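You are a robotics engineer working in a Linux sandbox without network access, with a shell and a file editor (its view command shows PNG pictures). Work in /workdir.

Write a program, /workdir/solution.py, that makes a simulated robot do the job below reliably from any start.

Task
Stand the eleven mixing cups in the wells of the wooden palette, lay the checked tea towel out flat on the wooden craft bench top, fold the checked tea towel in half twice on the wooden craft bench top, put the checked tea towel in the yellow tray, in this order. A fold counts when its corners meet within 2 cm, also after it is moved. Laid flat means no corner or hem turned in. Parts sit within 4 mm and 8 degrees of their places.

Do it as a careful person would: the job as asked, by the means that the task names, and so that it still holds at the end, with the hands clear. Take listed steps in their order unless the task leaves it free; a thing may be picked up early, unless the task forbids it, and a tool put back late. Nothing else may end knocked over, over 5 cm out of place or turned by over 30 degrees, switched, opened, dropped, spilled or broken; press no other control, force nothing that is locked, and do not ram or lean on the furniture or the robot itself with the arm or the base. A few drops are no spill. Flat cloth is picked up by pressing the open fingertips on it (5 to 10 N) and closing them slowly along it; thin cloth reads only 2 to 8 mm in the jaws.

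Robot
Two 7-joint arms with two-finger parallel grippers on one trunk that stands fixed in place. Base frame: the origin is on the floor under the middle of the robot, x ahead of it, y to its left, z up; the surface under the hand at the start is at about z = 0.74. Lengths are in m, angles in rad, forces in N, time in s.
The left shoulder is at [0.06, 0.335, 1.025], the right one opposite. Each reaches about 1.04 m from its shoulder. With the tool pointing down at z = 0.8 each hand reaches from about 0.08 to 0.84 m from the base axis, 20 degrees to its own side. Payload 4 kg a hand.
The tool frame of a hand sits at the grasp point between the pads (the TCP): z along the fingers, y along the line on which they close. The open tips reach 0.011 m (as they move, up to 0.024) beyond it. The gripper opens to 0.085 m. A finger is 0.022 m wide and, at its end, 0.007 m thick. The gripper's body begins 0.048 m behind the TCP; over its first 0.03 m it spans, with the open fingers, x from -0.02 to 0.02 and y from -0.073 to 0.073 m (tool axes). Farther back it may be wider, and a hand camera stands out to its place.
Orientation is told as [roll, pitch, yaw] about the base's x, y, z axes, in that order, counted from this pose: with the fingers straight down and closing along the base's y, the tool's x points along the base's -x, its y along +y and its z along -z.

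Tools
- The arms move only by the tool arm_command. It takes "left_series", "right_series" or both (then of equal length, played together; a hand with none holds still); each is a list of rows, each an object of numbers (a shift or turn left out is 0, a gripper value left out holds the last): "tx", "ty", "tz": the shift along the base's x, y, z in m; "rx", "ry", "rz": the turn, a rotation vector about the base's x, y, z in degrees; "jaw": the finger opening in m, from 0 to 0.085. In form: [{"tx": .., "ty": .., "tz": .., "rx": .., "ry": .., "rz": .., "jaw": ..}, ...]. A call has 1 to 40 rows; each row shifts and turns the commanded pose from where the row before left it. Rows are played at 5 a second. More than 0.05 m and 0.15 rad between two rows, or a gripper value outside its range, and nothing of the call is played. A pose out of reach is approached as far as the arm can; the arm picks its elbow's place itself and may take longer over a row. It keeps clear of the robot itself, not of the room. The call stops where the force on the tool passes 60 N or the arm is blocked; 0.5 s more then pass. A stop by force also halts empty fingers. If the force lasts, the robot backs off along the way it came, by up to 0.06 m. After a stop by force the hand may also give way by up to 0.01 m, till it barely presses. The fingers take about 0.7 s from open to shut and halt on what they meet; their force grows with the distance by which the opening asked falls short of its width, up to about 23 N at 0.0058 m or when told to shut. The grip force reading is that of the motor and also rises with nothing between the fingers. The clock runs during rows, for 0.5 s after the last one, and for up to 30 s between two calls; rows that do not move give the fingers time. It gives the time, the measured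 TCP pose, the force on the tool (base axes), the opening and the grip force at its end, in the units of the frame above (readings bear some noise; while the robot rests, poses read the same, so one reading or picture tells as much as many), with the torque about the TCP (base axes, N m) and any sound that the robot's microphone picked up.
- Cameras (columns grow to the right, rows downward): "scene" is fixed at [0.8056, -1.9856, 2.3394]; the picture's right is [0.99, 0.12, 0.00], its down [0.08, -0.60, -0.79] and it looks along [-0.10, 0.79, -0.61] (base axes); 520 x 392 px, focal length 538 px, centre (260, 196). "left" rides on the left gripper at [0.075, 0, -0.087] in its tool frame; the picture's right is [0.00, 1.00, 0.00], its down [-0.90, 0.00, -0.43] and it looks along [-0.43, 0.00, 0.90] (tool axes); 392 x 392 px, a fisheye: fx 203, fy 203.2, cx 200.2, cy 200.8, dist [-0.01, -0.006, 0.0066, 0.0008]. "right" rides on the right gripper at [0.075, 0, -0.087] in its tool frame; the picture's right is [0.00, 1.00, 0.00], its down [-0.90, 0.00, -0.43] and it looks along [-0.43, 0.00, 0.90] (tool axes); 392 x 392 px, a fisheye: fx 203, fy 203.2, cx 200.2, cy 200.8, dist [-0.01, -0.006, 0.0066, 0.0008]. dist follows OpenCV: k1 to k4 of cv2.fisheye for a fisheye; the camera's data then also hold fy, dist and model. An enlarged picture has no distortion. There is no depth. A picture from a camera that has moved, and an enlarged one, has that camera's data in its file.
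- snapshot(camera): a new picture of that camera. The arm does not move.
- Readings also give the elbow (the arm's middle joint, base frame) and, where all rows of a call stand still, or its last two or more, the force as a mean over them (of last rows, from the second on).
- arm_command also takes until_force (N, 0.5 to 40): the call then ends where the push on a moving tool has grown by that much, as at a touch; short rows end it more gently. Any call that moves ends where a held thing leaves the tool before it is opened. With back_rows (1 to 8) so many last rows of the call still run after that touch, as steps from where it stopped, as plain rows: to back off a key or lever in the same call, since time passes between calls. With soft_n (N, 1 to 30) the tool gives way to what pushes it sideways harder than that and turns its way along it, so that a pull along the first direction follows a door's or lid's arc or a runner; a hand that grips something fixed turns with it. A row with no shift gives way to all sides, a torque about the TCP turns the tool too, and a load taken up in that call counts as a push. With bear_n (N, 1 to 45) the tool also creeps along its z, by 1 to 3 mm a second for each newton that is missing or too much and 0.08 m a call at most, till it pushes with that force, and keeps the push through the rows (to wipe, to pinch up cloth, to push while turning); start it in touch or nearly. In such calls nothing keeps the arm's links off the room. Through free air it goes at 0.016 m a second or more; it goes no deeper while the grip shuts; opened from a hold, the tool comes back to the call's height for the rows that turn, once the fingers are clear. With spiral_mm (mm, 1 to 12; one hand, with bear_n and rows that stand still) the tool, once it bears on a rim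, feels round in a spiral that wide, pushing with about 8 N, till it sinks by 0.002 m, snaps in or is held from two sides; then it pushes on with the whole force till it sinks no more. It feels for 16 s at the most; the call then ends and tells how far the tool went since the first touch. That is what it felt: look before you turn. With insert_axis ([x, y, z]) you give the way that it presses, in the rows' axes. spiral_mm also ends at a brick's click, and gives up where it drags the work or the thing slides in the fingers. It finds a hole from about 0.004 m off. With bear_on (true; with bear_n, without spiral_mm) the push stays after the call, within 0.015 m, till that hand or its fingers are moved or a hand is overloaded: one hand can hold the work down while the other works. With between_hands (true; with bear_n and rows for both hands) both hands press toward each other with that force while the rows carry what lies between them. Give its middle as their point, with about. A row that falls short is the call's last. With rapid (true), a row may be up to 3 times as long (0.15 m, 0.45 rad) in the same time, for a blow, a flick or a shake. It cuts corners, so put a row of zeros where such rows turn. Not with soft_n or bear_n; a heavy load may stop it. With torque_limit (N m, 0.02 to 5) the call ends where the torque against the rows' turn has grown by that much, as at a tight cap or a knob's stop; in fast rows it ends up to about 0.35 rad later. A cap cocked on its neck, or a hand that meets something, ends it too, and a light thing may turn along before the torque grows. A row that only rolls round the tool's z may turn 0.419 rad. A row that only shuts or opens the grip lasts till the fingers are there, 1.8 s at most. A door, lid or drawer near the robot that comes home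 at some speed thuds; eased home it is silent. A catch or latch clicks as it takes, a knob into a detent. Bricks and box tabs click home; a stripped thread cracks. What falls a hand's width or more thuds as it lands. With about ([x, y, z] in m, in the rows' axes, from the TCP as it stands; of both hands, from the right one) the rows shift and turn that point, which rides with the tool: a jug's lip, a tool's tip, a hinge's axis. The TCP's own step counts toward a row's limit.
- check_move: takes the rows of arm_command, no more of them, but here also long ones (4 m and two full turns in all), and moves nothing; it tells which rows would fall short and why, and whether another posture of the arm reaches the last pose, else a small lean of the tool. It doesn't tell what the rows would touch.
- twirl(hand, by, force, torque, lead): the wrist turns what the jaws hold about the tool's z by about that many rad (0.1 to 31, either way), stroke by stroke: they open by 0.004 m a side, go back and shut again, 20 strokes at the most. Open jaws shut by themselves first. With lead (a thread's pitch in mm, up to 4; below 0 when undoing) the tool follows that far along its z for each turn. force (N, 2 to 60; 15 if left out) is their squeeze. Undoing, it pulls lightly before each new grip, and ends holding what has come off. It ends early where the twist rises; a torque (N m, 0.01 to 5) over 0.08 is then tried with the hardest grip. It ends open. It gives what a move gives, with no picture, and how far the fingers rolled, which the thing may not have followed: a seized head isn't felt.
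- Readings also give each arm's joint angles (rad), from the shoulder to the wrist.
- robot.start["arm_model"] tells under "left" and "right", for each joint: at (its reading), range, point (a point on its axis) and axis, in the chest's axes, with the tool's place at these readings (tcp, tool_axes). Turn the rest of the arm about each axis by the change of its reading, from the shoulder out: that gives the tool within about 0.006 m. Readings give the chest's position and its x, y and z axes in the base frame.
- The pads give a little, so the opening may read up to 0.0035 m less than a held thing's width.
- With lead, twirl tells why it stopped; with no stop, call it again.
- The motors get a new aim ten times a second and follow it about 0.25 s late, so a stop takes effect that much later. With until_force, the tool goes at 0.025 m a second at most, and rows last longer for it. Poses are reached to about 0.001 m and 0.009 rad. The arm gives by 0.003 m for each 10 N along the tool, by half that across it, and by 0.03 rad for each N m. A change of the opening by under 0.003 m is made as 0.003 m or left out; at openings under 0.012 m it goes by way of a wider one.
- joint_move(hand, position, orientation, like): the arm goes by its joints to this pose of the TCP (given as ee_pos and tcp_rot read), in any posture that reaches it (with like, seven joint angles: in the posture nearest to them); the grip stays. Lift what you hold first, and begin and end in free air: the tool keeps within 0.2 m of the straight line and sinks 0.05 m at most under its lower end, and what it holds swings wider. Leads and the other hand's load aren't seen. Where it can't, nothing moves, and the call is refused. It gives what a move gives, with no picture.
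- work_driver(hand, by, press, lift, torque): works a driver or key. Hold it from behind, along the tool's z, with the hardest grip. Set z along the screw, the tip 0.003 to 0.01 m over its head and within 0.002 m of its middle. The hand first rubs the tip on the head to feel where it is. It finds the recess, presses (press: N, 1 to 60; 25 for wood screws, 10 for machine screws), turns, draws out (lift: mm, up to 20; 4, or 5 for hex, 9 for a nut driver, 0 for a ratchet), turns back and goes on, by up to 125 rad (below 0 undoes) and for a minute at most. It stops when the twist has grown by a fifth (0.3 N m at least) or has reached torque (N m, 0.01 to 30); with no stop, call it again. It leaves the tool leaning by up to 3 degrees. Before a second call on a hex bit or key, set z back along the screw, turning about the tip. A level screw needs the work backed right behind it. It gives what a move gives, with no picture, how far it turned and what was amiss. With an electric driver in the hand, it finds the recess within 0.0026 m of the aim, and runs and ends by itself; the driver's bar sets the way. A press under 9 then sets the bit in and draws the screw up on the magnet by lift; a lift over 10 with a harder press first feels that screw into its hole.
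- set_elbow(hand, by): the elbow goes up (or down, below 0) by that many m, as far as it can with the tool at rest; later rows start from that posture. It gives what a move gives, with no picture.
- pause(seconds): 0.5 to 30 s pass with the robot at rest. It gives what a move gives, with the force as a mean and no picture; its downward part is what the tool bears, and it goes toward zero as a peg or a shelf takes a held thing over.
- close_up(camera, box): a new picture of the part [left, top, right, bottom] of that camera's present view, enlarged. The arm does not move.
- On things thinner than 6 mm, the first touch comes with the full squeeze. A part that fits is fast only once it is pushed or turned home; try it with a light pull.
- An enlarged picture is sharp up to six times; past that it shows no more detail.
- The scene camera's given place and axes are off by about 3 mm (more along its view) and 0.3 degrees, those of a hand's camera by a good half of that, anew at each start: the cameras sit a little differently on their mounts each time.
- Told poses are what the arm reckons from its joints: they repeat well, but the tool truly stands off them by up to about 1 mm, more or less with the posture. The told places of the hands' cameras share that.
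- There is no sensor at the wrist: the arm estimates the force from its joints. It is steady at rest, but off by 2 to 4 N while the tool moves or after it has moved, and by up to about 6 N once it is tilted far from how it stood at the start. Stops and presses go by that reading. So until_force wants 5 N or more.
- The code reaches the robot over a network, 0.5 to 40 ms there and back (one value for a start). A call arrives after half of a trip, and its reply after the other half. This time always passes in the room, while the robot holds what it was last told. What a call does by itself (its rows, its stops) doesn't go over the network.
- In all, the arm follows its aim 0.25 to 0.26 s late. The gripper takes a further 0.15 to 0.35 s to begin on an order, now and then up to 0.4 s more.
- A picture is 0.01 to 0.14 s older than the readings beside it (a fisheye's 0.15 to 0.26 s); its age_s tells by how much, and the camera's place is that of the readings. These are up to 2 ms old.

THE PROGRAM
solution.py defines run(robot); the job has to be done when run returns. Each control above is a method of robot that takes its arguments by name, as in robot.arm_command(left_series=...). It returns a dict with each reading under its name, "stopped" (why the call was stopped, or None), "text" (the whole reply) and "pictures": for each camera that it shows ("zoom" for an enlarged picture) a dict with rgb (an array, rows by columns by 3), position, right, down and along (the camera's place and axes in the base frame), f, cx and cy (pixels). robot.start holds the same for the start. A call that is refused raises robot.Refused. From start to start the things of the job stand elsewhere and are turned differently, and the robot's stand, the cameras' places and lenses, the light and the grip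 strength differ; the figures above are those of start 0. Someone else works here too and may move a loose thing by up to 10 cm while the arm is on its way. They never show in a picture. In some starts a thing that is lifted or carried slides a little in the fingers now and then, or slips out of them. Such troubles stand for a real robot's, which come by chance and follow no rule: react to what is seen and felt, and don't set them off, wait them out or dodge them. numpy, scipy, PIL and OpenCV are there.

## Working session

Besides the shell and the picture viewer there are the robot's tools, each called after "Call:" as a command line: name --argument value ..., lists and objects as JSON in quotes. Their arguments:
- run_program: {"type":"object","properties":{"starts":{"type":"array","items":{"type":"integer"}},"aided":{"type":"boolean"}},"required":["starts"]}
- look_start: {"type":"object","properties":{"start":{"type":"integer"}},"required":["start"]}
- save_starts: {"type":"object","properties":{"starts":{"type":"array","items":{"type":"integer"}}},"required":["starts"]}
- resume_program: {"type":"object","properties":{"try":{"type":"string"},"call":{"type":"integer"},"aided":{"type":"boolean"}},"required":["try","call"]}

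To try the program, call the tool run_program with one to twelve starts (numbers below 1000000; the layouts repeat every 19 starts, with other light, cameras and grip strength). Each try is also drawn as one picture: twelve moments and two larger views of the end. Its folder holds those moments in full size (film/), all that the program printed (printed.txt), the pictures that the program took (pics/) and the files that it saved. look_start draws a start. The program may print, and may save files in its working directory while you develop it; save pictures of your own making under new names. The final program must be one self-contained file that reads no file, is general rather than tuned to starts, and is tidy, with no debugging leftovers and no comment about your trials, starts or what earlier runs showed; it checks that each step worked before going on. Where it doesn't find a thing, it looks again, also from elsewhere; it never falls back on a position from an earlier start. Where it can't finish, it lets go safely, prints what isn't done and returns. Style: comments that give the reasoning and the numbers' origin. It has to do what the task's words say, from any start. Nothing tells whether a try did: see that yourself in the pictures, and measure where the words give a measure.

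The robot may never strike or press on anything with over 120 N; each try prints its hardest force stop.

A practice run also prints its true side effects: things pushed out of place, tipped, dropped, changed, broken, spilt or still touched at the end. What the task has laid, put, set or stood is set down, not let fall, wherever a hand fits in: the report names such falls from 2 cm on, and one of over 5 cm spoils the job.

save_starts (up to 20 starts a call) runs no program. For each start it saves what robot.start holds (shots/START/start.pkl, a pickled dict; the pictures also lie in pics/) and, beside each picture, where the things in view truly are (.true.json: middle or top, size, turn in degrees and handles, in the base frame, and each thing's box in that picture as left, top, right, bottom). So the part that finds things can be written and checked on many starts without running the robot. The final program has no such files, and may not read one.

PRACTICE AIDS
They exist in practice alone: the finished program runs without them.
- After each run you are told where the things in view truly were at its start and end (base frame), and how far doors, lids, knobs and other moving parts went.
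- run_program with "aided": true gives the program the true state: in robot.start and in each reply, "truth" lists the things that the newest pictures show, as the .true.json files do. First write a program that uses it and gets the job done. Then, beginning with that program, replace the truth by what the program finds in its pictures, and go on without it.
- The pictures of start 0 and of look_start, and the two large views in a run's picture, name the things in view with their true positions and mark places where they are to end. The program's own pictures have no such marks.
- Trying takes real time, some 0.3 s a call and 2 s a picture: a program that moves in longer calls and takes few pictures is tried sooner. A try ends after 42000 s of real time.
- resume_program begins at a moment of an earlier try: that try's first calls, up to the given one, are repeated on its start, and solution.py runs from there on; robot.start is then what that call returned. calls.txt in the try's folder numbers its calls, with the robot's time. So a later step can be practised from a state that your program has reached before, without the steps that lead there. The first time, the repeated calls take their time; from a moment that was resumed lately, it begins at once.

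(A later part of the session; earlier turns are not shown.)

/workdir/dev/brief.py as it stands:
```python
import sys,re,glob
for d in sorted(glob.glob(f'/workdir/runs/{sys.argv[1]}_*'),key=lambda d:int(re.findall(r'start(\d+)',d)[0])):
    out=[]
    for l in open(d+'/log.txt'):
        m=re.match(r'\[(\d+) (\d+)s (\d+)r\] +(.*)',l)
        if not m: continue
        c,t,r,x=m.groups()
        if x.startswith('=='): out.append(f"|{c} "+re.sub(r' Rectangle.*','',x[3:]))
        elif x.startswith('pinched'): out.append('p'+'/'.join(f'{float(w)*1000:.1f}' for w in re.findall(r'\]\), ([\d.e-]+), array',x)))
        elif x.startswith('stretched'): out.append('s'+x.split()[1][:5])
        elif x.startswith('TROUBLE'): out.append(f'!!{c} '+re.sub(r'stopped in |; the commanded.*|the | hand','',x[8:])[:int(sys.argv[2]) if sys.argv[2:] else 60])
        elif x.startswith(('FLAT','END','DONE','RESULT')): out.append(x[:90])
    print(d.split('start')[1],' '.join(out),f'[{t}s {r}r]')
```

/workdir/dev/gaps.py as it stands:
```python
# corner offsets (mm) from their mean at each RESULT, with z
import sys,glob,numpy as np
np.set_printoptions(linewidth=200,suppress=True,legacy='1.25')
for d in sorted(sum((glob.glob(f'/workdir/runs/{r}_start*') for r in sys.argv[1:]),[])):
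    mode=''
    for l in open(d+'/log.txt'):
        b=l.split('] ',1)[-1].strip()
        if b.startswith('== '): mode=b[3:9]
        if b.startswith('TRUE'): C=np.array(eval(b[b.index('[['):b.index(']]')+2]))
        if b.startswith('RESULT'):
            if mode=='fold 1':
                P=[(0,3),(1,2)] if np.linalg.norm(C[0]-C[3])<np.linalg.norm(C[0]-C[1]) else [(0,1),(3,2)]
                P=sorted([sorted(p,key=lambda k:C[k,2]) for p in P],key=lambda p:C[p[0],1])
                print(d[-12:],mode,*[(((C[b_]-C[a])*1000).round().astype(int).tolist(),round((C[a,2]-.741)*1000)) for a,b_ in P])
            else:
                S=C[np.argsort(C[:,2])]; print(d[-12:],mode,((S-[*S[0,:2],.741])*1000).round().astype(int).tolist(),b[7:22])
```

Call:
run_program --starts '[570,572,573,574,576,578,580,581,583,585,587,588]' --aided true

```text
start 570: the program ran to its end; ended at 755 s after 582 calls; force stops 0; side effects: none; picture: runs/026_start570/film.png
truly, at the start (base frame, m): mixing cup middle [0.408, -0.211, 0.764], turned -147.0 degrees; mixing cup middle [0.354, -0.295, 0.756], turned 93.0 degrees; mixing cup middle [0.403, -0.363, 0.764], turned 1.0 degrees; mixing cup middle [0.418, -0.429, 0.764], turned -90.0 degrees; mixing cup middle [0.587, -0.161, 0.756], turned -178.0 degrees; mixing cup middle [0.474, -0.33, 0.764], turned -90.0 degrees; mixing cup middle [0.478, -0.422, 0.764], turned 21.0 degrees; mixing cup middle [0.483, -0.229, 0.764], turned 86.0 degrees; mixing cup middle [0.53, -0.297, 0.764], turned -90.0 degrees; mixing cup middle [0.53, -0.363, 0.764], turned -90.0 degrees; mixing cup middle [0.53, -0.429, 0.764], turned -90.0 degrees; checked tea towel middle [0.595, -0.036, 0.759], its own corners [[0.561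, -0.076, 0.741], [0.527, 0.037, 0.741], [0.594, 0.078, 0.742], [0.683, -0.137, 0.741]], 30% lying open; wooden craft bench top top [0.745, -0.005, 0.74], turned -90.0 degrees; towel tray top [0.608, 0.261, 0.744], turned -85.0 degrees; yellow tray middle [0.608, 0.261, 0.752], turned -85.0 degrees; cup board middle [0.56, -0.33, 0.748], turned -90.0 degrees
truly, at the end (base frame, m): mixing cup middle [0.604, -0.407, 0.769], turned -145.0 degrees; mixing cup middle [0.601, -0.253, 0.769], turned -136.0 degrees; mixing cup middle [0.603, -0.356, 0.769], turned -60.0 degrees; mixing cup middle [0.651, -0.278, 0.769], turned -90.0 degrees; mixing cup middle [0.602, -0.305, 0.769], turned 154.0 degrees; mixing cup middle [0.65, -0.329, 0.769], turned -90.0 degrees; mixing cup middle [0.651, -0.382, 0.769], turned 21.0 degrees; mixing cup middle [0.699, -0.251, 0.769], turned 86.0 degrees; mixing cup middle [0.699, -0.407, 0.769], turned -90.0 degrees; mixing cup middle [0.699, -0.303, 0.769], turned -90.0 degrees; mixing cup middle [0.699, -0.355, 0.769], turned -90.0 degrees; checked tea towel middle [0.604, 0.26, 0.749], its own corners [[0.514, 0.192, 0.745], [0.515, 0.19, 0.746], [0.513, 0.179, 0.749], [0.521, 0.181, 0.75]], 25% lying open; wooden craft bench top top [0.745, -0.005, 0.74], turned -90.0 degrees; towel tray top [0.608, 0.261, 0.744], turned -85.0 degrees; cup board middle [0.56, -0.33, 0.748], turned -90.0 degrees; wooden palette middle [0.651, -0.329, 0.758], turned -90.0 degrees
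Done: stand the cups in the wells.
Done: lay the towel out flat.
Done: fold the towel twice.
Done: put the towel in the tray.

start 572: the program ran to its end; ended at 494 s after 351 calls; force stops 0; side effects: towel tray was pushed out of place; picture: runs/026_start572/film.png
truly, at the start (base frame, m): mixing cup middle [0.368, -0.381, 0.764], turned -90.0 degrees; mixing cup middle [0.368, -0.447, 0.764], turned -90.0 degrees; mixing cup middle [0.336, -0.522, 0.764], turned 130.0 degrees; mixing cup middle [0.368, -0.579, 0.764], turned -90.0 degrees; mixing cup middle [0.424, -0.414, 0.764], turned -90.0 degrees; mixing cup middle [0.424, -0.48, 0.764], turned -90.0 degrees; mixing cup middle [0.424, -0.546, 0.764], turned -90.0 degrees; mixing cup middle [0.427, -0.349, 0.764], turned -12.0 degrees; mixing cup middle [0.48, -0.447, 0.764], turned -90.0 degrees; mixing cup middle [0.48, -0.513, 0.764], turned -90.0 degrees; mixing cup middle [0.474, -0.596, 0.764], turned -4.0 degrees; checked tea towel middle [0.599, -0.192, 0.761], its own corners [[0.572, -0.221, 0.741], [0.534, -0.131, 0.776], [0.591, -0.073, 0.741], [0.679, -0.295, 0.741]], 28% lying open; wooden craft bench top top [0.695, -0.155, 0.74], turned -90.0 degrees; towel tray top [0.519, 0.185, 0.744], turned -82.0 degrees; yellow tray middle [0.519, 0.185, 0.752], turned -82.0 degrees; cup board middle [0.51, -0.48, 0.748], turned -90.0 degrees
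truly, at the end (base frame, m): mixing cup middle [0.552, -0.455, 0.769], turned -90.0 degrees; mixing cup middle [0.552, -0.559, 0.769], turned -90.0 degrees; mixing cup middle [0.552, -0.402, 0.769], turned 130.0 degrees; mixing cup middle [0.553, -0.507, 0.769], turned -90.0 degrees; mixing cup middle [0.599, -0.532, 0.769], turned -90.0 degrees; mixing cup middle [0.6, -0.428, 0.769], turned -90.0 degrees; mixing cup middle [0.6, -0.48, 0.769], turned -90.0 degrees; mixing cup middle [0.648, -0.402, 0.769], turned -12.0 degrees; mixing cup middle [0.648, -0.558, 0.769], turned -90.0 degrees; mixing cup middle [0.648, -0.506, 0.769], turned -91.0 degrees; mixing cup middle [0.648, -0.454, 0.769], turned -4.0 degrees; checked tea towel middle [0.725, -0.067, 0.761], its own corners [[0.649, -0.14, 0.741], [0.756, -0.16, 0.741], [0.724, -0.115, 0.751], [0.724, -0.166, 0.747]], 19% lying open; wooden craft bench top top [0.695, -0.155, 0.74], turned -90.0 degrees; towel tray top [0.52, 0.275, 0.744], turned -90.0 degrees; yellow tray middle [0.52, 0.275, 0.752], turned -90.0 degrees
Trying again, because the towel is not in sight.
Trying again, because the towel is not in sight.
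Trying again, because the towel is not in sight.
Trying again, because the towel is not in sight.
Trying again, because the towel is not in sight.

start 573: the program ran to its end; ended at 514 s after 361 calls; force stops 0; side effects: towel tray was pushed out of place; picture: runs/026_start573/film.png
truly, at the start (base frame, m): mixing cup middle [0.558, -0.28, 0.758], turned 146.0 degrees; mixing cup middle [0.418, -0.397, 0.764], turned -90.0 degrees; mixing cup middle [0.418, -0.463, 0.764], turned -90.0 degrees; mixing cup middle [0.396, -0.524, 0.764], turned -11.0 degrees; mixing cup middle [0.482, -0.3, 0.764], turned -10.0 degrees; mixing cup middle [0.474, -0.43, 0.764], turned -90.0 degrees; mixing cup middle [0.474, -0.496, 0.764], turned -90.0 degrees; mixing cup middle [0.47, -0.55, 0.764], turned 97.0 degrees; mixing cup middle [0.53, -0.397, 0.764], turned -90.0 degrees; mixing cup middle [0.53, -0.463, 0.764], turned -90.0 degrees; mixing cup middle [0.53, -0.529, 0.764], turned -90.0 degrees; checked tea towel middle [0.65, -0.147, 0.76], its own corners [[0.618, -0.178, 0.741], [0.562, -0.067, 0.756], [0.619, -0.065, 0.742], [0.757, -0.226, 0.741]], 31% lying open; wooden craft bench top top [0.745, -0.105, 0.74], turned -90.0 degrees; towel tray top [0.588, 0.241, 0.744], turned -85.0 degrees; yellow tray middle [0.588, 0.241, 0.752], turned -85.0 degrees; cup board middle [0.56, -0.43, 0.748], turned -90.0 degrees
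truly, at the end (base frame, m): mixing cup middle [0.602, -0.353, 0.769], turned -42.0 degrees; mixing cup middle [0.602, -0.508, 0.769], turned -90.0 degrees; mixing cup middle [0.602, -0.456, 0.769], turned -90.0 degrees; mixing cup middle [0.601, -0.404, 0.769], turned -10.0 degrees; mixing cup middle [0.698, -0.352, 0.769], turned -10.0 degrees; mixing cup middle [0.651, -0.482, 0.769], turned -95.0 degrees; mixing cup middle [0.65, -0.429, 0.769], turned -44.0 degrees; mixing cup middle [0.65, -0.378, 0.769], turned 97.0 degrees; mixing cup middle [0.7, -0.509, 0.769], turned -90.0 degrees; mixing cup middle [0.698, -0.456, 0.769], turned -90.0 degrees; mixing cup middle [0.698, -0.403, 0.769], turned -90.0 degrees; checked tea towel middle [0.712, -0.055, 0.759], its own corners [[0.717, 0.006, 0.746], [0.743, -0.047, 0.749], [0.625, 0.028, 0.746], [0.595, -0.048, 0.748]], 21% lying open; wooden craft bench top top [0.745, -0.105, 0.74], turned -90.0 degrees; towel tray top [0.588, 0.329, 0.744], turned -90.0 degrees; yellow tray middle [0.588, 0.329, 0.752], turned -90.0 degrees
Trying again, because the towel is not in sight.
Trying again, because the towel is not in sight.
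Trying again, because the towel is not in sight.
Trying again, because the towel is not in sight.
Trying again, because the towel is not in sight.

start 574: the program ran to its end; ended at 648 s after 483 calls; force stops 0; side effects: none; picture: runs/026_start574/film.png
truly, at the start (base frame, m): mixing cup middle [0.355, -0.293, 0.756], turned 95.0 degrees; mixing cup middle [0.45, -0.326, 0.764], turned -92.0 degrees; mixing cup middle [0.407, -0.406, 0.764], turned 35.0 degrees; mixing cup middle [0.393, -0.484, 0.764], turned -5.0 degrees; mixing cup middle [0.472, -0.266, 0.764], turned -44.0 degrees; mixing cup middle [0.478, -0.398, 0.764], turned 11.0 degrees; mixing cup middle [0.471, -0.491, 0.764], turned 134.0 degrees; mixing cup middle [0.53, -0.281, 0.764], turned -90.0 degrees; mixing cup middle [0.53, -0.347, 0.764], turned -90.0 degrees; mixing cup middle [0.53, -0.413, 0.764], turned -90.0 degrees; mixing cup middle [0.53, -0.479, 0.764], turned -90.0 degrees; checked tea towel middle [0.58, -0.103, 0.755], its own corners [[0.546, -0.114, 0.741], [0.549, 0.009, 0.742], [0.574, -0.009, 0.766], [0.675, -0.221, 0.741]], 31% lying open; wooden craft bench top top [0.745, -0.055, 0.74], turned -90.0 degrees; towel tray top [0.562, 0.213, 0.744], turned -103.0 degrees; cup board middle [0.56, -0.38, 0.748], turned -90.0 degrees; wooden palette middle [0.65, -0.38, 0.758], turned -90.0 degrees
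truly, at the end (base frame, m): mixing cup middle [0.602, -0.302, 0.769], turned 179.0 degrees; mixing cup middle [0.603, -0.457, 0.769], turned -92.0 degrees; mixing cup middle [0.602, -0.405, 0.769], turned 35.0 degrees; mixing cup middle [0.603, -0.353, 0.769], turned -5.0 degrees; mixing cup middle [0.651, -0.38, 0.769], turned -44.0 degrees; mixing cup middle [0.651, -0.431, 0.769], turned 11.0 degrees; mixing cup middle [0.65, -0.328, 0.769], turned 134.0 degrees; mixing cup middle [0.699, -0.302, 0.769], turned -90.0 degrees; mixing cup middle [0.699, -0.354, 0.769], turned -90.0 degrees; mixing cup middle [0.699, -0.459, 0.769], turned -90.0 degrees; mixing cup middle [0.699, -0.405, 0.769], turned -90.0 degrees; checked tea towel middle [0.559, 0.215, 0.749], its own corners [[0.442, 0.188, 0.746], [0.446, 0.18, 0.75], [0.445, 0.196, 0.745], [0.471, 0.144, 0.745]], 28% lying open; wooden craft bench top top [0.745, -0.055, 0.74], turned -90.0 degrees; towel tray top [0.564, 0.212, 0.744], turned -103.0 degrees; cup board middle [0.56, -0.38, 0.748], turned -90.0 degrees; wooden palette middle [0.65, -0.38, 0.758], turned -90.0 degrees
Done: stand the cups in the wells.
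Done: lay the towel out flat.
Done: fold the towel twice.
Done: put the towel in the tray.

start 576: the program ran to its end; ended at 559 s after 376 calls; force stops 0; side effects: towel tray was pushed out of place; picture: runs/026_start576/film.png
truly, at the start (base frame, m): mixing cup middle [0.37, -0.241, 0.758], turned -164.0 degrees; mixing cup middle [0.418, -0.297, 0.764], turned -90.0 degrees; mixing cup middle [0.429, -0.344, 0.764], turned -93.0 degrees; mixing cup middle [0.418, -0.429, 0.764], turned -90.0 degrees; mixing cup middle [0.476, -0.244, 0.764], turned -93.0 degrees; mixing cup middle [0.474, -0.33, 0.764], turned -90.0 degrees; mixing cup middle [0.474, -0.396, 0.764], turned -90.0 degrees; mixing cup middle [0.459, -0.493, 0.756], turned 177.0 degrees; mixing cup middle [0.53, -0.297, 0.764], turned -90.0 degrees; mixing cup middle [0.53, -0.363, 0.764], turned -90.0 degrees; mixing cup middle [0.53, -0.429, 0.764], turned -90.0 degrees; checked tea towel middle [0.577, -0.058, 0.756], its own corners [[0.531, -0.104, 0.741], [0.517, 0.024, 0.741], [0.614, 0.053, 0.741], [0.62, -0.137, 0.741]], 29% lying open; wooden craft bench top top [0.745, -0.005, 0.74], turned -90.0 degrees; towel tray top [0.552, 0.28, 0.744], turned -86.0 degrees; yellow tray middle [0.552, 0.28, 0.752], turned -86.0 degrees; cup board middle [0.56, -0.33, 0.748], turned -90.0 degrees
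truly, at the end (base frame, m): mixing cup middle [0.602, -0.252, 0.769], turned 103.0 degrees; mixing cup middle [0.603, -0.357, 0.769], turned -89.0 degrees; mixing cup middle [0.65, -0.279, 0.769], turned -48.0 degrees; mixing cup middle [0.603, -0.409, 0.769], turned -89.0 degrees; mixing cup middle [0.698, -0.253, 0.769], turned -93.0 degrees; mixing cup middle [0.65, -0.331, 0.769], turned -90.0 degrees; mixing cup middle [0.651, -0.383, 0.769], turned -90.0 degrees; mixing cup middle [0.603, -0.306, 0.769], turned -144.0 degrees; mixing cup middle [0.699, -0.409, 0.769], turned -90.0 degrees; mixing cup middle [0.697, -0.357, 0.769], turned -90.0 degrees; mixing cup middle [0.699, -0.305, 0.769], turned -90.0 degrees; checked tea towel middle [0.442, 0.035, 0.744], its own corners [[0.583, 0.232, 0.744], [0.557, -0.163, 0.741], [0.319, -0.136, 0.716], [0.337, 0.222, 0.741]], 78% lying open; wooden craft bench top top [0.745, -0.005, 0.74], turned -90.0 degrees; towel tray top [0.553, 0.425, 0.744], turned -90.0 degrees; yellow tray middle [0.553, 0.425, 0.752], turned -90.0 degrees

start 578: the program ran to its end; ended at 550 s after 394 calls; force stops 0; side effects: towel tray was pushed out of place; picture: runs/026_start578/film.png
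truly, at the start (base frame, m): mixing cup middle [0.413, -0.396, 0.764], turned -87.0 degrees; mixing cup middle [0.418, -0.447, 0.764], turned -90.0 degrees; mixing cup middle [0.418, -0.513, 0.764], turned -90.0 degrees; mixing cup middle [0.418, -0.579, 0.764], turned -90.0 degrees; mixing cup middle [0.474, -0.414, 0.764], turned -90.0 degrees; mixing cup middle [0.474, -0.48, 0.764], turned -90.0 degrees; mixing cup middle [0.474, -0.546, 0.764], turned -90.0 degrees; mixing cup middle [0.539, -0.359, 0.764], turned 171.0 degrees; mixing cup middle [0.534, -0.467, 0.764], turned -54.0 degrees; mixing cup middle [0.469, -0.598, 0.764], turned -20.0 degrees; mixing cup middle [0.53, -0.579, 0.764], turned -90.0 degrees; checked tea towel middle [0.652, -0.197, 0.759], its own corners [[0.615, -0.238, 0.741], [0.587, -0.115, 0.741], [0.631, -0.101, 0.741], [0.739, -0.264, 0.741]], 32% lying open; wooden craft bench top top [0.745, -0.155, 0.74], turned -90.0 degrees; towel tray top [0.614, 0.079, 0.744], turned -119.0 degrees; yellow tray middle [0.614, 0.079, 0.752], turned -119.0 degrees; cup board middle [0.56, -0.48, 0.748], turned -90.0 degrees
truly, at the end (base frame, m): mixing cup middle [0.602, -0.401, 0.769], turned -87.0 degrees; mixing cup middle [0.603, -0.453, 0.769], turned -44.0 degrees; mixing cup middle [0.603, -0.505, 0.769], turned -90.0 degrees; mixing cup middle [0.602, -0.557, 0.769], turned -90.0 degrees; mixing cup middle [0.65, -0.479, 0.769], turned -90.0 degrees; mixing cup middle [0.651, -0.531, 0.769], turned -90.0 degrees; mixing cup middle [0.697, -0.401, 0.769], turned -136.0 degrees; mixing cup middle [0.699, -0.557, 0.769], turned 171.0 degrees; mixing cup middle [0.698, -0.505, 0.769], turned -54.0 degrees; mixing cup middle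 [0.65, -0.427, 0.769], turned -20.0 degrees; mixing cup middle [0.699, -0.453, 0.769], turned -90.0 degrees; checked tea towel middle [0.725, -0.079, 0.758], its own corners [[0.632, 0.007, 0.741], [0.732, -0.011, 0.747], [0.709, -0.007, 0.753], [0.723, 0.002, 0.754]], 19% lying open; wooden craft bench top top [0.745, -0.155, 0.74], turned -90.0 degrees; towel tray top [0.615, 0.278, 0.744], turned -89.0 degrees; yellow tray middle [0.615, 0.278, 0.752], turned -89.0 degrees
Trying again, because the corners of a fold do not meet.
Trying again, because the towel is not in sight.
Trying again, because the towel is not in sight.

start 580: the program ran to its end; ended at 566 s after 393 calls; force stops 0; side effects: towel tray was pushed out of place; picture: runs/026_start580/film.png
truly, at the start (base frame, m): mixing cup middle [0.418, -0.381, 0.764], turned -90.0 degrees; mixing cup middle [0.418, -0.447, 0.764], turned -90.0 degrees; mixing cup middle [0.418, -0.513, 0.764], turned -90.0 degrees; mixing cup middle [0.418, -0.579, 0.764], turned -90.0 degrees; mixing cup middle [0.478, -0.315, 0.756], turned -177.0 degrees; mixing cup middle [0.474, -0.48, 0.764], turned -90.0 degrees; mixing cup middle [0.474, -0.546, 0.764], turned -90.0 degrees; mixing cup middle [0.53, -0.381, 0.764], turned -90.0 degrees; mixing cup middle [0.53, -0.447, 0.764], turned -90.0 degrees; mixing cup middle [0.478, -0.423, 0.764], turned 105.0 degrees; mixing cup middle [0.53, -0.579, 0.764], turned -90.0 degrees; checked tea towel middle [0.652, -0.183, 0.757], its own corners [[0.614, -0.223, 0.741], [0.572, -0.1, 0.753], [0.622, -0.093, 0.741], [0.783, -0.215, 0.741]], 32% lying open; wooden craft bench top top [0.745, -0.155, 0.74], turned -90.0 degrees; towel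 tray top [0.548, 0.173, 0.744], turned -84.0 degrees; cup board middle [0.56, -0.48, 0.748], turned -90.0 degrees; wooden palette middle [0.65, -0.48, 0.758], turned -90.0 degrees
truly, at the end (base frame, m): mixing cup middle [0.603, -0.454, 0.769], turned -90.0 degrees; mixing cup middle [0.65, -0.428, 0.769], turned -90.0 degrees; mixing cup middle [0.603, -0.401, 0.769], turned 49.0 degrees; mixing cup middle [0.698, -0.402, 0.769], turned 74.0 degrees; mixing cup middle [0.697, -0.454, 0.769], turned -90.0 degrees; checked tea towel middle [0.677, -0.055, 0.747], its own corners [[0.689, -0.296, 0.759], [0.715, -0.078, 0.759], [0.731, 0.173, 0.741], [0.522, -0.119, 0.745]], 41% lying open; wooden craft bench top top [0.745, -0.155, 0.74], turned -90.0 degrees; towel tray top [0.548, 0.281, 0.744], turned -90.0 degrees; yellow tray middle [0.548, 0.281, 0.752], turned -90.0 degrees
Trying again, because no tip of the towel is within reach.
Trying again, because the towel is not in sight.
Trying again, because the towel is not in sight.
Trying again, because stopped in row 11 (right hand): the held thing left the tool; the commanded pose is now the measured one.

start 581: the program ran to its end; ended at 687 s after 506 calls; force stops 0; side effects: towel tray was pushed out of place; picture: runs/026_start581/film.png
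truly, at the start (base frame, m): mixing cup middle [0.368, -0.381, 0.764], turned -90.0 degrees; mixing cup middle [0.304, -0.443, 0.756], turned -91.0 degrees; mixing cup middle [0.372, -0.501, 0.764], turned 5.0 degrees; mixing cup middle [0.368, -0.579, 0.764], turned -90.0 degrees; mixing cup middle [0.424, -0.414, 0.764], turned -90.0 degrees; mixing cup middle [0.424, -0.48, 0.764], turned -90.0 degrees; mixing cup middle [0.424, -0.546, 0.764], turned -90.0 degrees; mixing cup middle [0.421, -0.363, 0.764], turned -1.0 degrees; mixing cup middle [0.48, -0.447, 0.764], turned -90.0 degrees; mixing cup middle [0.48, -0.513, 0.764], turned -90.0 degrees; mixing cup middle [0.48, -0.579, 0.764], turned -90.0 degrees; checked tea towel middle [0.561, -0.141, 0.757], its own corners [[0.527, -0.194, 0.745], [0.498, -0.045, 0.741], [0.529, -0.031, 0.758], [0.681, -0.23, 0.741]], 31% lying open; wooden craft bench top top [0.695, -0.155, 0.74], turned -90.0 degrees; towel tray top [0.507, 0.115, 0.744], turned -62.0 degrees; yellow tray middle [0.507, 0.115, 0.752], turned -62.0 degrees; cup board middle [0.51, -0.48, 0.748], turned -90.0 degrees
truly, at the end (base frame, m): mixing cup middle [0.552, -0.507, 0.769], turned -90.0 degrees; mixing cup middle [0.551, -0.402, 0.769], turned 73.0 degrees; mixing cup middle [0.552, -0.559, 0.769], turned 4.0 degrees; mixing cup middle [0.551, -0.456, 0.769], turned -147.0 degrees; mixing cup middle [0.648, -0.402, 0.769], turned -44.0 degrees; mixing cup middle [0.601, -0.533, 0.769], turned -90.0 degrees; mixing cup middle [0.6, -0.429, 0.769], turned -90.0 degrees; mixing cup middle [0.6, -0.481, 0.769], turned -1.0 degrees; mixing cup middle [0.647, -0.454, 0.769], turned -90.0 degrees; mixing cup middle [0.648, -0.559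, 0.769], turned -90.0 degrees; mixing cup middle [0.648, -0.506, 0.769], turned -90.0 degrees; checked tea towel middle [0.456, -0.105, 0.743], its own corners [[0.347, -0.305, 0.741], [0.338, 0.079, 0.742], [0.591, 0.096, 0.741], [0.579, -0.287, 0.741]], 86% lying open; wooden craft bench top top [0.695, -0.155, 0.74], turned -90.0 degrees; towel tray top [0.507, 0.274, 0.744], turned -90.0 degrees; yellow tray middle [0.507, 0.274, 0.752], turned -90.0 degrees

start 583: the program ran to its end; ended at 565 s after 397 calls; force stops 0; side effects: towel tray was pushed out of place; picture: runs/026_start583/film.png
truly, at the start (base frame, m): mixing cup middle [0.249, -0.314, 0.764], turned -139.0 degrees; mixing cup middle [0.268, -0.397, 0.764], turned -90.0 degrees; mixing cup middle [0.268, -0.463, 0.764], turned -90.0 degrees; mixing cup middle [0.268, -0.529, 0.764], turned -90.0 degrees; mixing cup middle [0.323, -0.343, 0.764], turned 157.0 degrees; mixing cup middle [0.324, -0.43, 0.764], turned -90.0 degrees; mixing cup middle [0.324, -0.496, 0.764], turned -90.0 degrees; mixing cup middle [0.432, -0.26, 0.756], turned -3.0 degrees; mixing cup middle [0.38, -0.397, 0.764], turned -90.0 degrees; mixing cup middle [0.379, -0.476, 0.764], turned 79.0 degrees; mixing cup middle [0.38, -0.529, 0.764], turned -90.0 degrees; checked tea towel middle [0.49, -0.087, 0.756], its own corners [[0.463, -0.129, 0.741], [0.426, -0.006, 0.741], [0.456, 0.018, 0.75], [0.61, -0.179, 0.741]], 30% lying open; wooden craft bench top top [0.595, -0.105, 0.74], turned -90.0 degrees; towel tray top [0.453, 0.175, 0.744], turned -99.0 degrees; wooden palette middle [0.5, -0.43, 0.758], turned -90.0 degrees; yellow tray middle [0.453, 0.175, 0.752], turned -99.0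 degrees
truly, at the end (base frame, m): mixing cup middle [0.454, -0.404, 0.769], turned -83.0 degrees; mixing cup middle [0.453, -0.508, 0.769], turned -90.0 degrees; mixing cup middle [0.454, -0.456, 0.769], turned -90.0 degrees; mixing cup middle [0.501, -0.378, 0.769], turned -90.0 degrees; mixing cup middle [0.5, -0.43, 0.769], turned 157.0 degrees; mixing cup middle [0.549, -0.351, 0.769], turned -90.0 degrees; mixing cup middle [0.501, -0.481, 0.769], turned -90.0 degrees; mixing cup middle [0.452, -0.352, 0.769], turned -178.0 degrees; mixing cup middle [0.547, -0.456, 0.769], turned -90.0 degrees; mixing cup middle [0.549, -0.403, 0.769], turned 79.0 degrees; mixing cup middle [0.549, -0.508, 0.769], turned -45.0 degrees; checked tea towel middle [0.71, -0.042, 0.758], its own corners [[0.627, 0.038, 0.753], [0.638, -0.076, 0.749], [0.634, -0.065, 0.743], [0.656, -0.02, 0.75]], 20% lying open; wooden craft bench top top [0.595, -0.105, 0.74], turned -90.0 degrees; towel tray top [0.454, 0.327, 0.744], turned -90.0 degrees; yellow tray middle [0.454, 0.327, 0.752], turned -90.0 degrees
Trying again, because the towel is not in sight.
Trying again, because the towel is not in sight.
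Trying again, because the towel is not in sight.
Trying again, because the towel is not in sight.
Trying again, because the towel is not in sight.

start 585: the program ran to its end; ended at 601 s after 426 calls; force stops 0; side effects: towel tray was pushed out of place; picture: runs/026_start585/film.png
truly, at the start (base frame, m): mixing cup middle [0.586, -0.313, 0.756], turned 180.0 degrees; mixing cup middle [0.418, -0.447, 0.764], turned -90.0 degrees; mixing cup middle [0.418, -0.513, 0.764], turned -90.0 degrees; mixing cup middle [0.418, -0.579, 0.764], turned -90.0 degrees; mixing cup middle [0.494, -0.37, 0.764], turned -14.0 degrees; mixing cup middle [0.474, -0.48, 0.764], turned -90.0 degrees; mixing cup middle [0.474, -0.546, 0.764], turned -90.0 degrees; mixing cup middle [0.472, -0.61, 0.764], turned -158.0 degrees; mixing cup middle [0.53, -0.447, 0.764], turned -90.0 degrees; mixing cup middle [0.53, -0.513, 0.764], turned -90.0 degrees; mixing cup middle [0.53, -0.579, 0.764], turned -90.0 degrees; checked tea towel middle [0.652, -0.145, 0.758], its own corners [[0.628, -0.175, 0.741], [0.595, -0.045, 0.741], [0.657, -0.084, 0.742], [0.755, -0.223, 0.741]], 31% lying open; wooden craft bench top top [0.745, -0.155, 0.74], turned -90.0 degrees; towel tray top [0.582, 0.157, 0.744], turned -86.0 degrees; yellow tray middle [0.582, 0.157, 0.752], turned -86.0 degrees; cup board middle [0.56, -0.48, 0.748], turned -90.0 degrees
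truly, at the end (base frame, m): mixing cup middle [0.603, -0.403, 0.769], turned -71.0 degrees; mixing cup middle [0.601, -0.454, 0.769], turned -90.0 degrees; mixing cup middle [0.602, -0.558, 0.769], turned -90.0 degrees; mixing cup middle [0.602, -0.506, 0.769], turned -90.0 degrees; mixing cup middle [0.698, -0.402, 0.769], turned -13.0 degrees; mixing cup middle [0.65, -0.48, 0.769], turned -90.0 degrees; mixing cup middle [0.651, -0.532, 0.769], turned -90.0 degrees; mixing cup middle [0.651, -0.428, 0.769], turned -158.0 degrees; mixing cup middle [0.698, -0.506, 0.769], turned -90.0 degrees; mixing cup middle [0.698, -0.558, 0.769], turned -90.0 degrees; mixing cup middle [0.699, -0.454, 0.769], turned -88.0 degrees; checked tea towel middle [0.714, -0.114, 0.762], its own corners [[0.614, -0.099, 0.756], [0.715, -0.143, 0.741], [0.731, -0.159, 0.742], [0.74, -0.135, 0.802]], 16% lying open; wooden craft bench top top [0.745, -0.155, 0.74], turned -90.0 degrees; towel tray top [0.582, 0.276, 0.744], turned -90.0 degrees; yellow tray middle [0.582, 0.276, 0.752], turned -90.0 degrees
Trying again, because a finger met something on its way down to a cup.
Trying again, because no tip of the towel is within reach.
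Trying again, because the towel is not in sight.
Trying again, because the right hand holds no cloth.
Trying again, because the towel is not in sight.
Trying again, because the towel is not in sight.
Trying again, because the towel is not in sight.
Trying again, because the towel is not in sight.

start 587: the program ran to its end; ended at 568 s after 394 calls; force stops 0; side effects: towel tray was pushed out of place; picture: runs/026_start587/film.png
truly, at the start (base frame, m): mixing cup middle [0.305, -0.213, 0.756], turned -174.0 degrees; mixing cup middle [0.366, -0.448, 0.764], turned 179.0 degrees; mixing cup middle [0.318, -0.413, 0.764], turned -90.0 degrees; mixing cup middle [0.306, -0.469, 0.764], turned 138.0 degrees; mixing cup middle [0.374, -0.314, 0.764], turned -90.0 degrees; mixing cup middle [0.374, -0.38, 0.764], turned -90.0 degrees; mixing cup middle [0.377, -0.498, 0.764], turned 10.0 degrees; mixing cup middle [0.435, -0.251, 0.764], turned 22.0 degrees; mixing cup middle [0.43, -0.347, 0.764], turned -90.0 degrees; mixing cup middle [0.43, -0.413, 0.764], turned -90.0 degrees; mixing cup middle [0.43, -0.479, 0.764], turned -90.0 degrees; checked tea towel middle [0.531, -0.104, 0.755], its own corners [[0.502, -0.133, 0.741], [0.483, 0.001, 0.744], [0.55, -0.014, 0.741], [0.609, -0.189, 0.741]], 35% lying open; wooden craft bench top top [0.645, -0.055, 0.74], turned -90.0 degrees; towel tray top [0.481, 0.239, 0.744], turned -60.0 degrees; yellow tray middle [0.481, 0.239, 0.752], turned -60.0 degrees; wooden palette middle [0.55, -0.38, 0.758], turned -90.0 degrees
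truly, at the end (base frame, m): mixing cup middle [0.503, -0.301, 0.769], turned -7.0 degrees; mixing cup middle [0.503, -0.457, 0.769], turned -180.0 degrees; mixing cup middle [0.502, -0.405, 0.769], turned -120.0 degrees; mixing cup middle [0.503, -0.354, 0.769], turned 139.0 degrees; mixing cup middle [0.55, -0.38, 0.769], turned -89.0 degrees; mixing cup middle [0.55, -0.328, 0.769], turned -90.0 degrees; mixing cup middle [0.551, -0.432, 0.769], turned 39.0 degrees; mixing cup middle [0.598, -0.457, 0.769], turned 23.0 degrees; mixing cup middle [0.599, -0.353, 0.769], turned -90.0 degrees; mixing cup middle [0.598, -0.405, 0.769], turned -90.0 degrees; mixing cup middle [0.599, -0.302, 0.769], turned -90.0 degrees; checked tea towel middle [0.721, 0.028, 0.762], its own corners [[0.711, -0.088, 0.745], [0.792, 0.011, 0.741], [0.754, -0.005, 0.787], [0.604, 0.026, 0.755]], 21% lying open; wooden craft bench top top [0.645, -0.055, 0.74], turned -90.0 degrees; towel tray top [0.481, 0.379, 0.744], turned -90.0 degrees; yellow tray middle [0.481, 0.379, 0.752], turned -90.0 degrees
Trying again, because no tip of the towel is within reach.
Trying again, because the towel is not in sight.
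Trying again, because the towel is not in sight.
Trying again, because no tip of the towel is within reach.
Trying again, because the towel is not in sight.
Trying again, because the towel is not in sight.

start 588: the program ran to its end; ended at 966 s after 825 calls; force stops 0; side effects: none; picture: runs/026_start588/film.png
truly, at the start (base frame, m): mixing cup middle [0.318, -0.281, 0.764], turned -90.0 degrees; mixing cup middle [0.318, -0.347, 0.764], turned -90.0 degrees; mixing cup middle [0.293, -0.404, 0.764], turned 103.0 degrees; mixing cup middle [0.256, -0.49, 0.756], turned 91.0 degrees; mixing cup middle [0.374, -0.314, 0.764], turned -90.0 degrees; mixing cup middle [0.374, -0.38, 0.764], turned -90.0 degrees; mixing cup middle [0.37, -0.488, 0.764], turned -123.0 degrees; mixing cup middle [0.43, -0.281, 0.764], turned -90.0 degrees; mixing cup middle [0.43, -0.347, 0.764], turned -90.0 degrees; mixing cup middle [0.43, -0.413, 0.764], turned -90.0 degrees; mixing cup middle [0.43, -0.479, 0.764], turned -90.0 degrees; checked tea towel middle [0.485, -0.006, 0.756], its own corners [[0.465, -0.048, 0.741], [0.43, 0.086, 0.741], [0.453, 0.09, 0.757], [0.607, -0.096, 0.741]], 28% lying open; wooden craft bench top top [0.645, -0.055, 0.74], turned -90.0 degrees; towel tray top [0.488, 0.254, 0.744], turned -74.0 degrees; wooden palette middle [0.55, -0.38, 0.758], turned -90.0 degrees; yellow tray middle [0.488, 0.254, 0.752], turned -74.0 degrees
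truly, at the end (base frame, m): mixing cup middle [0.502, -0.457, 0.769], turned -90.0 degrees; mixing cup middle [0.502, -0.405, 0.769], turned 25.0 degrees; mixing cup middle [0.502, -0.352, 0.769], turned 109.0 degrees; mixing cup middle [0.256, -0.49, 0.756], turned 91.0 degrees; mixing cup middle [0.549, -0.43, 0.769], turned -90.0 degrees; mixing cup middle [0.55, -0.379, 0.769], turned -91.0 degrees; mixing cup middle [0.549, -0.327, 0.769], turned -123.0 degrees; mixing cup middle [0.597, -0.301, 0.769], turned -90.0 degrees; mixing cup middle [0.597, -0.352, 0.769], turned -90.0 degrees; mixing cup middle [0.597, -0.404, 0.769], turned -90.0 degrees; mixing cup middle [0.598, -0.457, 0.769], turned 0.0 degrees; checked tea towel middle [0.485, -0.006, 0.756], its own corners [[0.465, -0.048, 0.741], [0.43, 0.086, 0.741], [0.453, 0.09, 0.757], [0.607, -0.096, 0.741]], 28% lying open; wooden craft bench top top [0.645, -0.055, 0.74], turned -90.0 degrees; towel tray top [0.488, 0.254, 0.744], turned -74.0 degrees; cup board middle [0.458, -0.379, 0.748], turned -90.0 degrees; yellow tray middle [0.488, 0.254, 0.752], turned -74.0 degrees
Trying again, because a cup is no longer where it was seen.
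Trying again, because a cup is no longer where it was seen.
Trying again, because a cup is no longer where it was seen.
Trying again, because a cup is no longer where it was seen.
Trying again, because a cup is no longer where it was seen.
Trying again, because a cup is no longer where it was seen.
Trying again, because a cup is no longer where it was seen.
Trying again, because a cup is no longer where it was seen.
Trying again, because a cup did not go into its well.
Trying again, because a cup is no longer where it was seen.
Trying again, because a cup is no longer where it was seen.
Trying again, because a cup is no longer where it was seen.
Trying again, because a cup is no longer where it was seen.
Trying again, because a cup is no longer where it was seen.
Trying again, because a cup is no longer where it was seen.
Stopping, because only 10 cups are seen in their wells.
NOT done: stand the cups in the wells.
NOT done: lay the towel out flat.
NOT done: fold the towel twice.
NOT done: put the towel in the tray.
```

```bash
cd /workdir; python3 dev/brief.py 026 40; python3 dev/gaps.py 026
```

```text
570 |360 unravel p3.6 p1.9 s0.291 |393 by hem 0.302 -1 [(0.04, 0.049), (0.04, 0.049)] p1.9/2.9 |410 smooth 8.0 [ 0.083  -0.0059] FLAT |422 fold 1 -90.0 p1.9/1.9 RESULT [3. 5.] share 0.512 body [3. 2.] box [4. 7.] |441 fold 2 [-0.0041  0.0019] p5.3/5.5 RESULT [ 6. 10. 16.] share 0.253 body [ 1. -0.] box [3. 3.] RESULT [ 6. 10. 16.] share 0.252 body [ 1. -0.] box [3. 4.] |484 carry RESULT [ 3. 12. 14.] share 0.246 body [-2. -1.] box [-0.  2.] RESULT [ 2. 12. 14.] share 0.247 body [-2. -1.] box [0. 2.] [751s 4643r]
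572 |240 unravel p4.8 !!251 towel is not in sight |262 unravel p3.6 !!273 towel is not in sight |284 unravel p8.4 !!295 towel is not in sight |307 unravel p8.8 !!318 towel is not in sight |329 unravel p8.0 !!340 towel is not in sight END budget [494s 4583r]
573 |248 unravel p7.6 !!260 towel is not in sight |271 unravel p3.6 !!282 towel is not in sight |293 unravel p6.4 !!305 towel is not in sight |316 unravel p8.0 !!328 towel is not in sight |339 unravel p8.8 !!350 towel is not in sight END budget [514s 4510r]
574 |264 unravel p6.1 p2.6 s0.274 |297 by hem 0.3 -1 [(0.055, 0.0), (0.04, 0.049)] p6.4/2.6 s0.329 |314 smooth 7.0 [0.0817 0.    ] |327 by hem 0.257 1 [(0.04, 0.049), (0.04, 0.049)] p2.9/2.6 |344 smooth 6.0 [-0.0847 -0.0344] FLAT |357 fold 1 0.507 p1.9/2.9 RESULT [5. 7.] share 0.509 body [2. 2.] box [4. 3.] |376 fold 2 [-0.0035  0.0002] p8.0/5.1 RESULT [ 2. 11. 62.] share 0.274 body [11.  1.] box [27. 17.] RESULT [ 2. 11. 62.] share 0.275 body [11.  1.] box [27. 17.] |419 carry RESULT [ 8. 18. 58.] share 0.264 body [ 6. -0.] box [18. 12.] RESULT [ 9. 17. 58.] share 0.265 body [ 7. -0.] box [19. 14.] [645s 4578r]
576 |259 unravel p5.3 p6.8 s0.359 |292 unravel p6.5 p8.1 s0.309 |325 unravel p7.1 p7.1 s0.314 |359 by hem 0.27 -1 [(0.04, 0.049), (0.055, 0.0)] p2.5/8.4 s0.332 END budget [559s 4637r]
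578 |239 unravel p2.0 p1.6 s0.278 |273 by hem 0.355 -1 [(0.04, 0.049), (0.04, 0.049)] p2.8/2.4 |289 smooth 8.0 [0.0833 0.0057] FLAT |301 fold 1 -89.6255 p2.0/2.0 RESULT [3. 5.] share 0.513 body [3. 3.] box [7. 8.] |320 fold 2 [-0.0045  0.0018] p6.8/6.0 RESULT [11. 24. 65.] share 0.268 body [-1. 11.] box [11. 31.] !!339 corners of a fold do not meet |350 unravel p6.0 !!361 towel is not in sight |372 unravel p10.0 !!383 towel is not in sight END budget [549s 4570r]
580 |253 unravel p4.9 !!268 no tip of towel is within reach |279 unravel p4.1 !!290 towel is not in sight |301 unravel p8.9 !!312 towel is not in sight |323 unravel p4.1 p3.2 s0.287 |356 by hem 0.21 -1 [(0.04, 0.049), (0.04, 0.049)] p2.4/1.6 !!361 row 11 (right): held thing left tool p3.2 s0.420 END budget [566s 5325r]
581 |299 unravel p5.1 p8.6 s0.268 |333 by hem 0.297 -1 [(0.055, 0.0), (0.04, 0.049)] p2.3/2.3 s0.320 |350 smooth 8.0 [ 0.1601 -0.038 ] |363 by hem 0.349 1 [(0.04, 0.049), (0.04, 0.049)] p3.9/3.5 |379 smooth 8.0 [-0.0636 -0.0029] |392 smooth 8.0 [-0.06   -0.0005] |405 by hem 0.357 -1 [(0.04, 0.049), (0.04, 0.049)] p2.3/2.3 |421 smooth 7.5 [0.064 0.   ] |434 smooth 8.0 [-0.06   -0.0051] |447 by hem 0.356 -1 [(0.04, 0.049), (0.04, 0.049)] p2.3/2.7 |464 smooth 7.5 [0.08 0.  ] |477 smooth 8.0 [-0.06   -0.0046] |491 by hem 0.354 -1 [(0.04, 0.049), (0.04, 0.049)] p2.3/4.3 END budget [687s 4515r]
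583 |285 unravel p5.9 !!297 towel is not in sight |308 unravel p8.1 !!320 towel is not in sight |331 unravel p7.1 !!342 towel is not in sight |353 unravel p7.7 !!364 towel is not in sight |375 unravel p8.1 !!386 towel is not in sight END budget [564s 4823r]
585 !!75 a finger met something on its way down t |275 unravel p9.6 !!290 no tip of towel is within reach |301 unravel p11.6 !!312 towel is not in sight |323 unravel p3.5 !!329 right holds no cloth |338 unravel p4.3 !!349 towel is not in sight |360 unravel p10.4 !!371 towel is not in sight |382 unravel p6.7 !!393 towel is not in sight |404 unravel p8.4 !!415 towel is not in sight END budget [600s 5073r]
587 |253 unravel p7.2 !!268 no tip of towel is within reach |279 unravel p7.2 !!290 towel is not in sight |302 unravel p7.5 !!313 towel is not in sight |324 unravel p3.3 !!339 no tip of towel is within reach |350 unravel p3.9 !!361 towel is not in sight |372 unravel p11.7 !!383 towel is not in sight END budget [568s 4975r]
588 !!191 a cup is no longer where it was seen !!237 a cup is no longer where it was seen !!275 a cup is no longer where it was seen !!339 a cup is no longer where it was seen !!380 a cup is no longer where it was seen !!422 a cup is no longer where it was seen !!461 a cup is no longer where it was seen !!525 a cup is no longer where it was seen !!573 a cup did not go into its well !!625 a cup is no longer where it was seen !!673 a cup is no longer where it was seen !!712 a cup is no longer where it was seen !!747 a cup is no longer where it was seen !!785 a cup is no longer where it was seen !!824 a cup is no longer where it was seen [966s 3825r]
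026_start570 fold 1 ([3, 4, 2], 1) ([0, -2, 2], 0)
026_start570 fold 2 [[0, 0, 0], [3, -12, 1], [-1, -15, 4], [7, -9, 5]] [ 6. 10. 16.] s
026_start570 fold 2 [[0, 0, 0], [3, -12, 1], [-1, -15, 4], [7, -9, 5]] [ 6. 10. 16.] s
026_start570 carry [[0, 0, 4], [1, -2, 6], [-2, -13, 8], [6, -12, 9]] [ 3. 12. 14.] s
026_start570 carry [[0, 0, 4], [1, -2, 5], [-1, -13, 8], [7, -11, 9]] [ 2. 12. 14.] s
026_start574 fold 1 ([2, 0, 5], 0) ([0, 3, 6], 0)
026_start574 fold 2 [[0, 0, 0], [-52, 31, 0], [-54, 30, 1], [-47, 22, 4]] [ 2. 11. 62.] s
026_start574 fold 2 [[0, 0, 0], [-52, 31, 0], [-54, 30, 1], [-47, 22, 4]] [ 2. 11. 62.] s
026_start574 carry [[0, 0, 4], [-37, 45, 4], [-37, 37, 5], [-31, 29, 9]] [ 8. 18. 58.] s
026_start574 carry [[0, 0, 4], [-26, 52, 4], [-29, 44, 5], [-25, 36, 9]] [ 9. 17. 58.] s
026_start578 fold 1 ([2, 5, 1], 2) ([-2, -2, 1], 0)
026_start578 fold 2 [[0, 0, 0], [42, -36, 0], [31, -57, 6], [33, -46, 6]] [11. 24. 65.] s
```

```bash
cd /workdir; for s in 570 574 578; do echo "--- $s"; sed -n '/== fold 2/,/RESULT/p' runs/026_start$s/log.txt | cut -c1-230; done; ls runs/026_start574/v* | tail -22
```

```text
--- 570
[441 588s 3557r] == fold 2 [-0.0041  0.0019]
[441 588s 3557r]   VARIANT w2 0.07
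[441 588s 3557r]   VARIANT tilt2 10
[442 588s 3560r]   ridge [('left', array([ 0.5306, -0.0132]), 0, 0), ('right', array([ 0.4004, -0.0132]), 180, -10)]
[445 605s 3846r] pinched [('left', array([ 0.5306, -0.0132]), 0.0053, array([-0.9,  2.5,  9.8]), 0.7658), ('right', array([ 0.4004, -0.0132]), 0.0055, array([ 1.7, -0.2,  9.3]), 0.767)]
[446 607s 3890r]   lifted [0.0043, 0.0043]
[447 610s 3969r]   tips [array([ 0.5307, -0.2015,  0.8929]), array([ 0.4005, -0.202 ,  0.8947])] [0.0043, 0.0043]
[447 610s 3969r]   TRUE carried [[0.371, -0.201, 0.777], [0.371, -0.203, 0.772], [0.365, -0.204, 0.784], [0.372, -0.237, 0.798]] 0.08 0.921
[450 614s 4046r]   tips [array([0.5301, 0.0161, 0.7581]), array([0.4002, 0.0174, 0.7602])] [0.0043, 0.0043]
[450 614s 4046r]   TRUE carried [[0.372, -0.085, 0.741], [0.375, -0.097, 0.742], [0.37, -0.101, 0.745], [0.378, -0.095, 0.746]] 0.22 0.786
[453 618s 4089r]   elbow right [ 0.0763 -0.0397 -0.0137]
[461 624s 4112r] look [([0.571, -0.092], 0, 0.12), ([0.371, 0.048], 2, 0.14), ([0.373, -0.098], 1, 0.25), ([0.563, 0.044], 1, 0.37)] hems [2.5, 3.5, 3.0, 4.0]
[461 624s 4112r]   TRUE  [[0.373, -0.085, 0.741], [0.376, -0.097, 0.742], [0.372, -0.1, 0.745], [0.38, -0.094, 0.746]] 0.25 0.764
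[461 624s 4112r] RESULT [ 6. 10. 16.] share 0.253 body [ 1. -0.] box [3. 3.]
--- 574
[376 506s 3452r] == fold 2 [-0.0035  0.0002]
[376 506s 3452r]   VARIANT w2 0.08
[376 506s 3452r]   VARIANT tilt2 10
[377 506s 3455r]   ridge [('left', array([ 0.4024, -0.0398]), -180, -10), ('right', array([ 0.5326, -0.0398]), 0, 0)]
[380 527s 3840r] pinched [('left', array([ 0.4024, -0.0398]), 0.008, array([1.9, 0.7, 8.6]), 0.7679), ('right', array([ 0.5326, -0.0398]), 0.0051, array([-2.3,  0.2,  8.2]), 0.766)]
[381 528s 3866r]   lifted [0.007, 0.0048]
[382 534s 3969r]   tips [array([ 0.4028, -0.2471,  0.8915]), array([ 0.5322, -0.2476,  0.8888])] [0.007, 0.0048]
[382 534s 3969r]   TRUE carried [[0.357, -0.246, 0.796], [0.361, -0.265, 0.795], [0.36, -0.241, 0.785], [0.401, -0.24, 0.741]] 0.07 0.917
[385 538s 4048r]   tips [array([ 0.4031, -0.0334,  0.7603]), array([ 0.5323, -0.0328,  0.7579])] [0.007, 0.0048]
[385 538s 4048r]   TRUE carried [[0.358, -0.127, 0.742], [0.365, -0.136, 0.745], [0.36, -0.126, 0.741], [0.412, -0.157, 0.741]] 0.24 0.786
[388 541s 4087r]   elbow left [ 0.0824  0.0808 -0.0221]
[396 548s 4109r] look [([0.57, -0.003], 1, 0.09), ([0.367, -0.134], 1, 0.25), ([0.573, -0.136], 2, 0.3), ([0.548, -0.153], 2, 0.3), ([0.371, -0.008], 0, 0.32), ([0.399, -0.158], 1, 0.39)] hems [3.1, 3.5]
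[396 548s 4109r]   TRUE  [[0.358, -0.127, 0.742], [0.365, -0.135, 0.745], [0.36, -0.126, 0.741], [0.412, -0.157, 0.741]] 0.27 0.765
[396 548s 4109r] RESULT [ 2. 11. 62.] share 0.274 body [11.  1.] box [27. 17.]
--- 578
[320 415s 3035r] == fold 2 [-0.0045  0.0018]
[320 415s 3035r]   VARIANT w2 0.08
[320 415s 3035r]   VARIANT tilt2 10
[321 415s 3037r]   ridge [('left', array([ 0.4042, -0.0376]), -179, -10), ('right', array([ 0.5343, -0.0361]), 1, 0)]
[324 434s 3206r] pinched [('left', array([ 0.4042, -0.0376]), 0.0068, array([ 2. , -1.5, 10.7]), 0.7684), ('right', array([ 0.5343, -0.0361]), 0.006, array([ 0.9, -1.1,  9.1]), 0.7664)]
[325 435s 3228r]   lifted [0.0056, 0.006]
[326 440s 3307r]   tips [array([ 0.4048, -0.2933,  0.8927]), array([ 0.5341, -0.2946,  0.8893])] [0.0052, 0.0048]
[326 440s 3307r]   TRUE carried [[0.353, -0.295, 0.811], [0.373, -0.283, 0.772], [0.379, -0.305, 0.769], [0.382, -0.31, 0.784]] 0.08 0.92
[329 445s 3371r]   tips [array([ 0.4048, -0.0798,  0.7597]), array([ 0.5346, -0.0803,  0.7578])] [0.0056, 0.0048]
[329 445s 3371r]   TRUE carried [[0.347, -0.135, 0.741], [0.39, -0.171, 0.741], [0.378, -0.192, 0.747], [0.38, -0.179, 0.747]] 0.23 0.788
[339 453s 3410r] look [([0.578, -0.192], 0, 0.1), ([0.382, -0.189], 1, 0.28), ([0.564, -0.058], 0, 0.33), ([0.374, -0.048], 2, 0.35)] hems [2.5, 4.0]
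[339 453s 3410r]   TRUE  [[0.347, -0.135, 0.741], [0.389, -0.171, 0.741], [0.378, -0.192, 0.747], [0.38, -0.181, 0.747]] 0.27 0.784
[339 453s 3410r] RESULT [11. 24. 65.] share 0.268 body [-1. 11.] box [11. 31.]
runs/026_start574/v050_towel_264.jpg
runs/026_start574/v051_towel_279.jpg
runs/026_start574/v052_towel_296.jpg
runs/026_start574/v053_towel_313.jpg
runs/026_start574/v054_towel_326.jpg
runs/026_start574/v055_towel_343.jpg
runs/026_start574/v056_towel_357.jpg
runs/026_start574/v057_scene_364.jpg
runs/026_start574/v058_held_365.jpg
runs/026_start574/v059_laid_367.jpg
runs/026_start574/v060_towel_376.jpg
runs/026_start574/v061_scene_383.jpg
runs/026_start574/v062_held_384.jpg
runs/026_start574/v063_laid_386.jpg
runs/026_start574/v064_towel_396.jpg
runs/026_start574/v065_towel_419.jpg
runs/026_start574/v066_in_423.jpg
runs/026_start574/v067_shut_427.jpg
runs/026_start574/v068_over_429.jpg
runs/026_start574/v069_towel_441.jpg
runs/026_start574/v070_towel_464.jpg
```

```bash
cd /workdir; f() { ls runs/026_start$1/v*.jpg | awk -F_ -v a=$2 -v b=$3 '{n=$NF+0; if(n>=a&&n<=b)print}'; }; python3 dev/flow.py 0.95 $(f 570 441 461) / $(f 574 376 396) / $(f 578 320 339)
```

```text
(1122, 1796, 3)
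```

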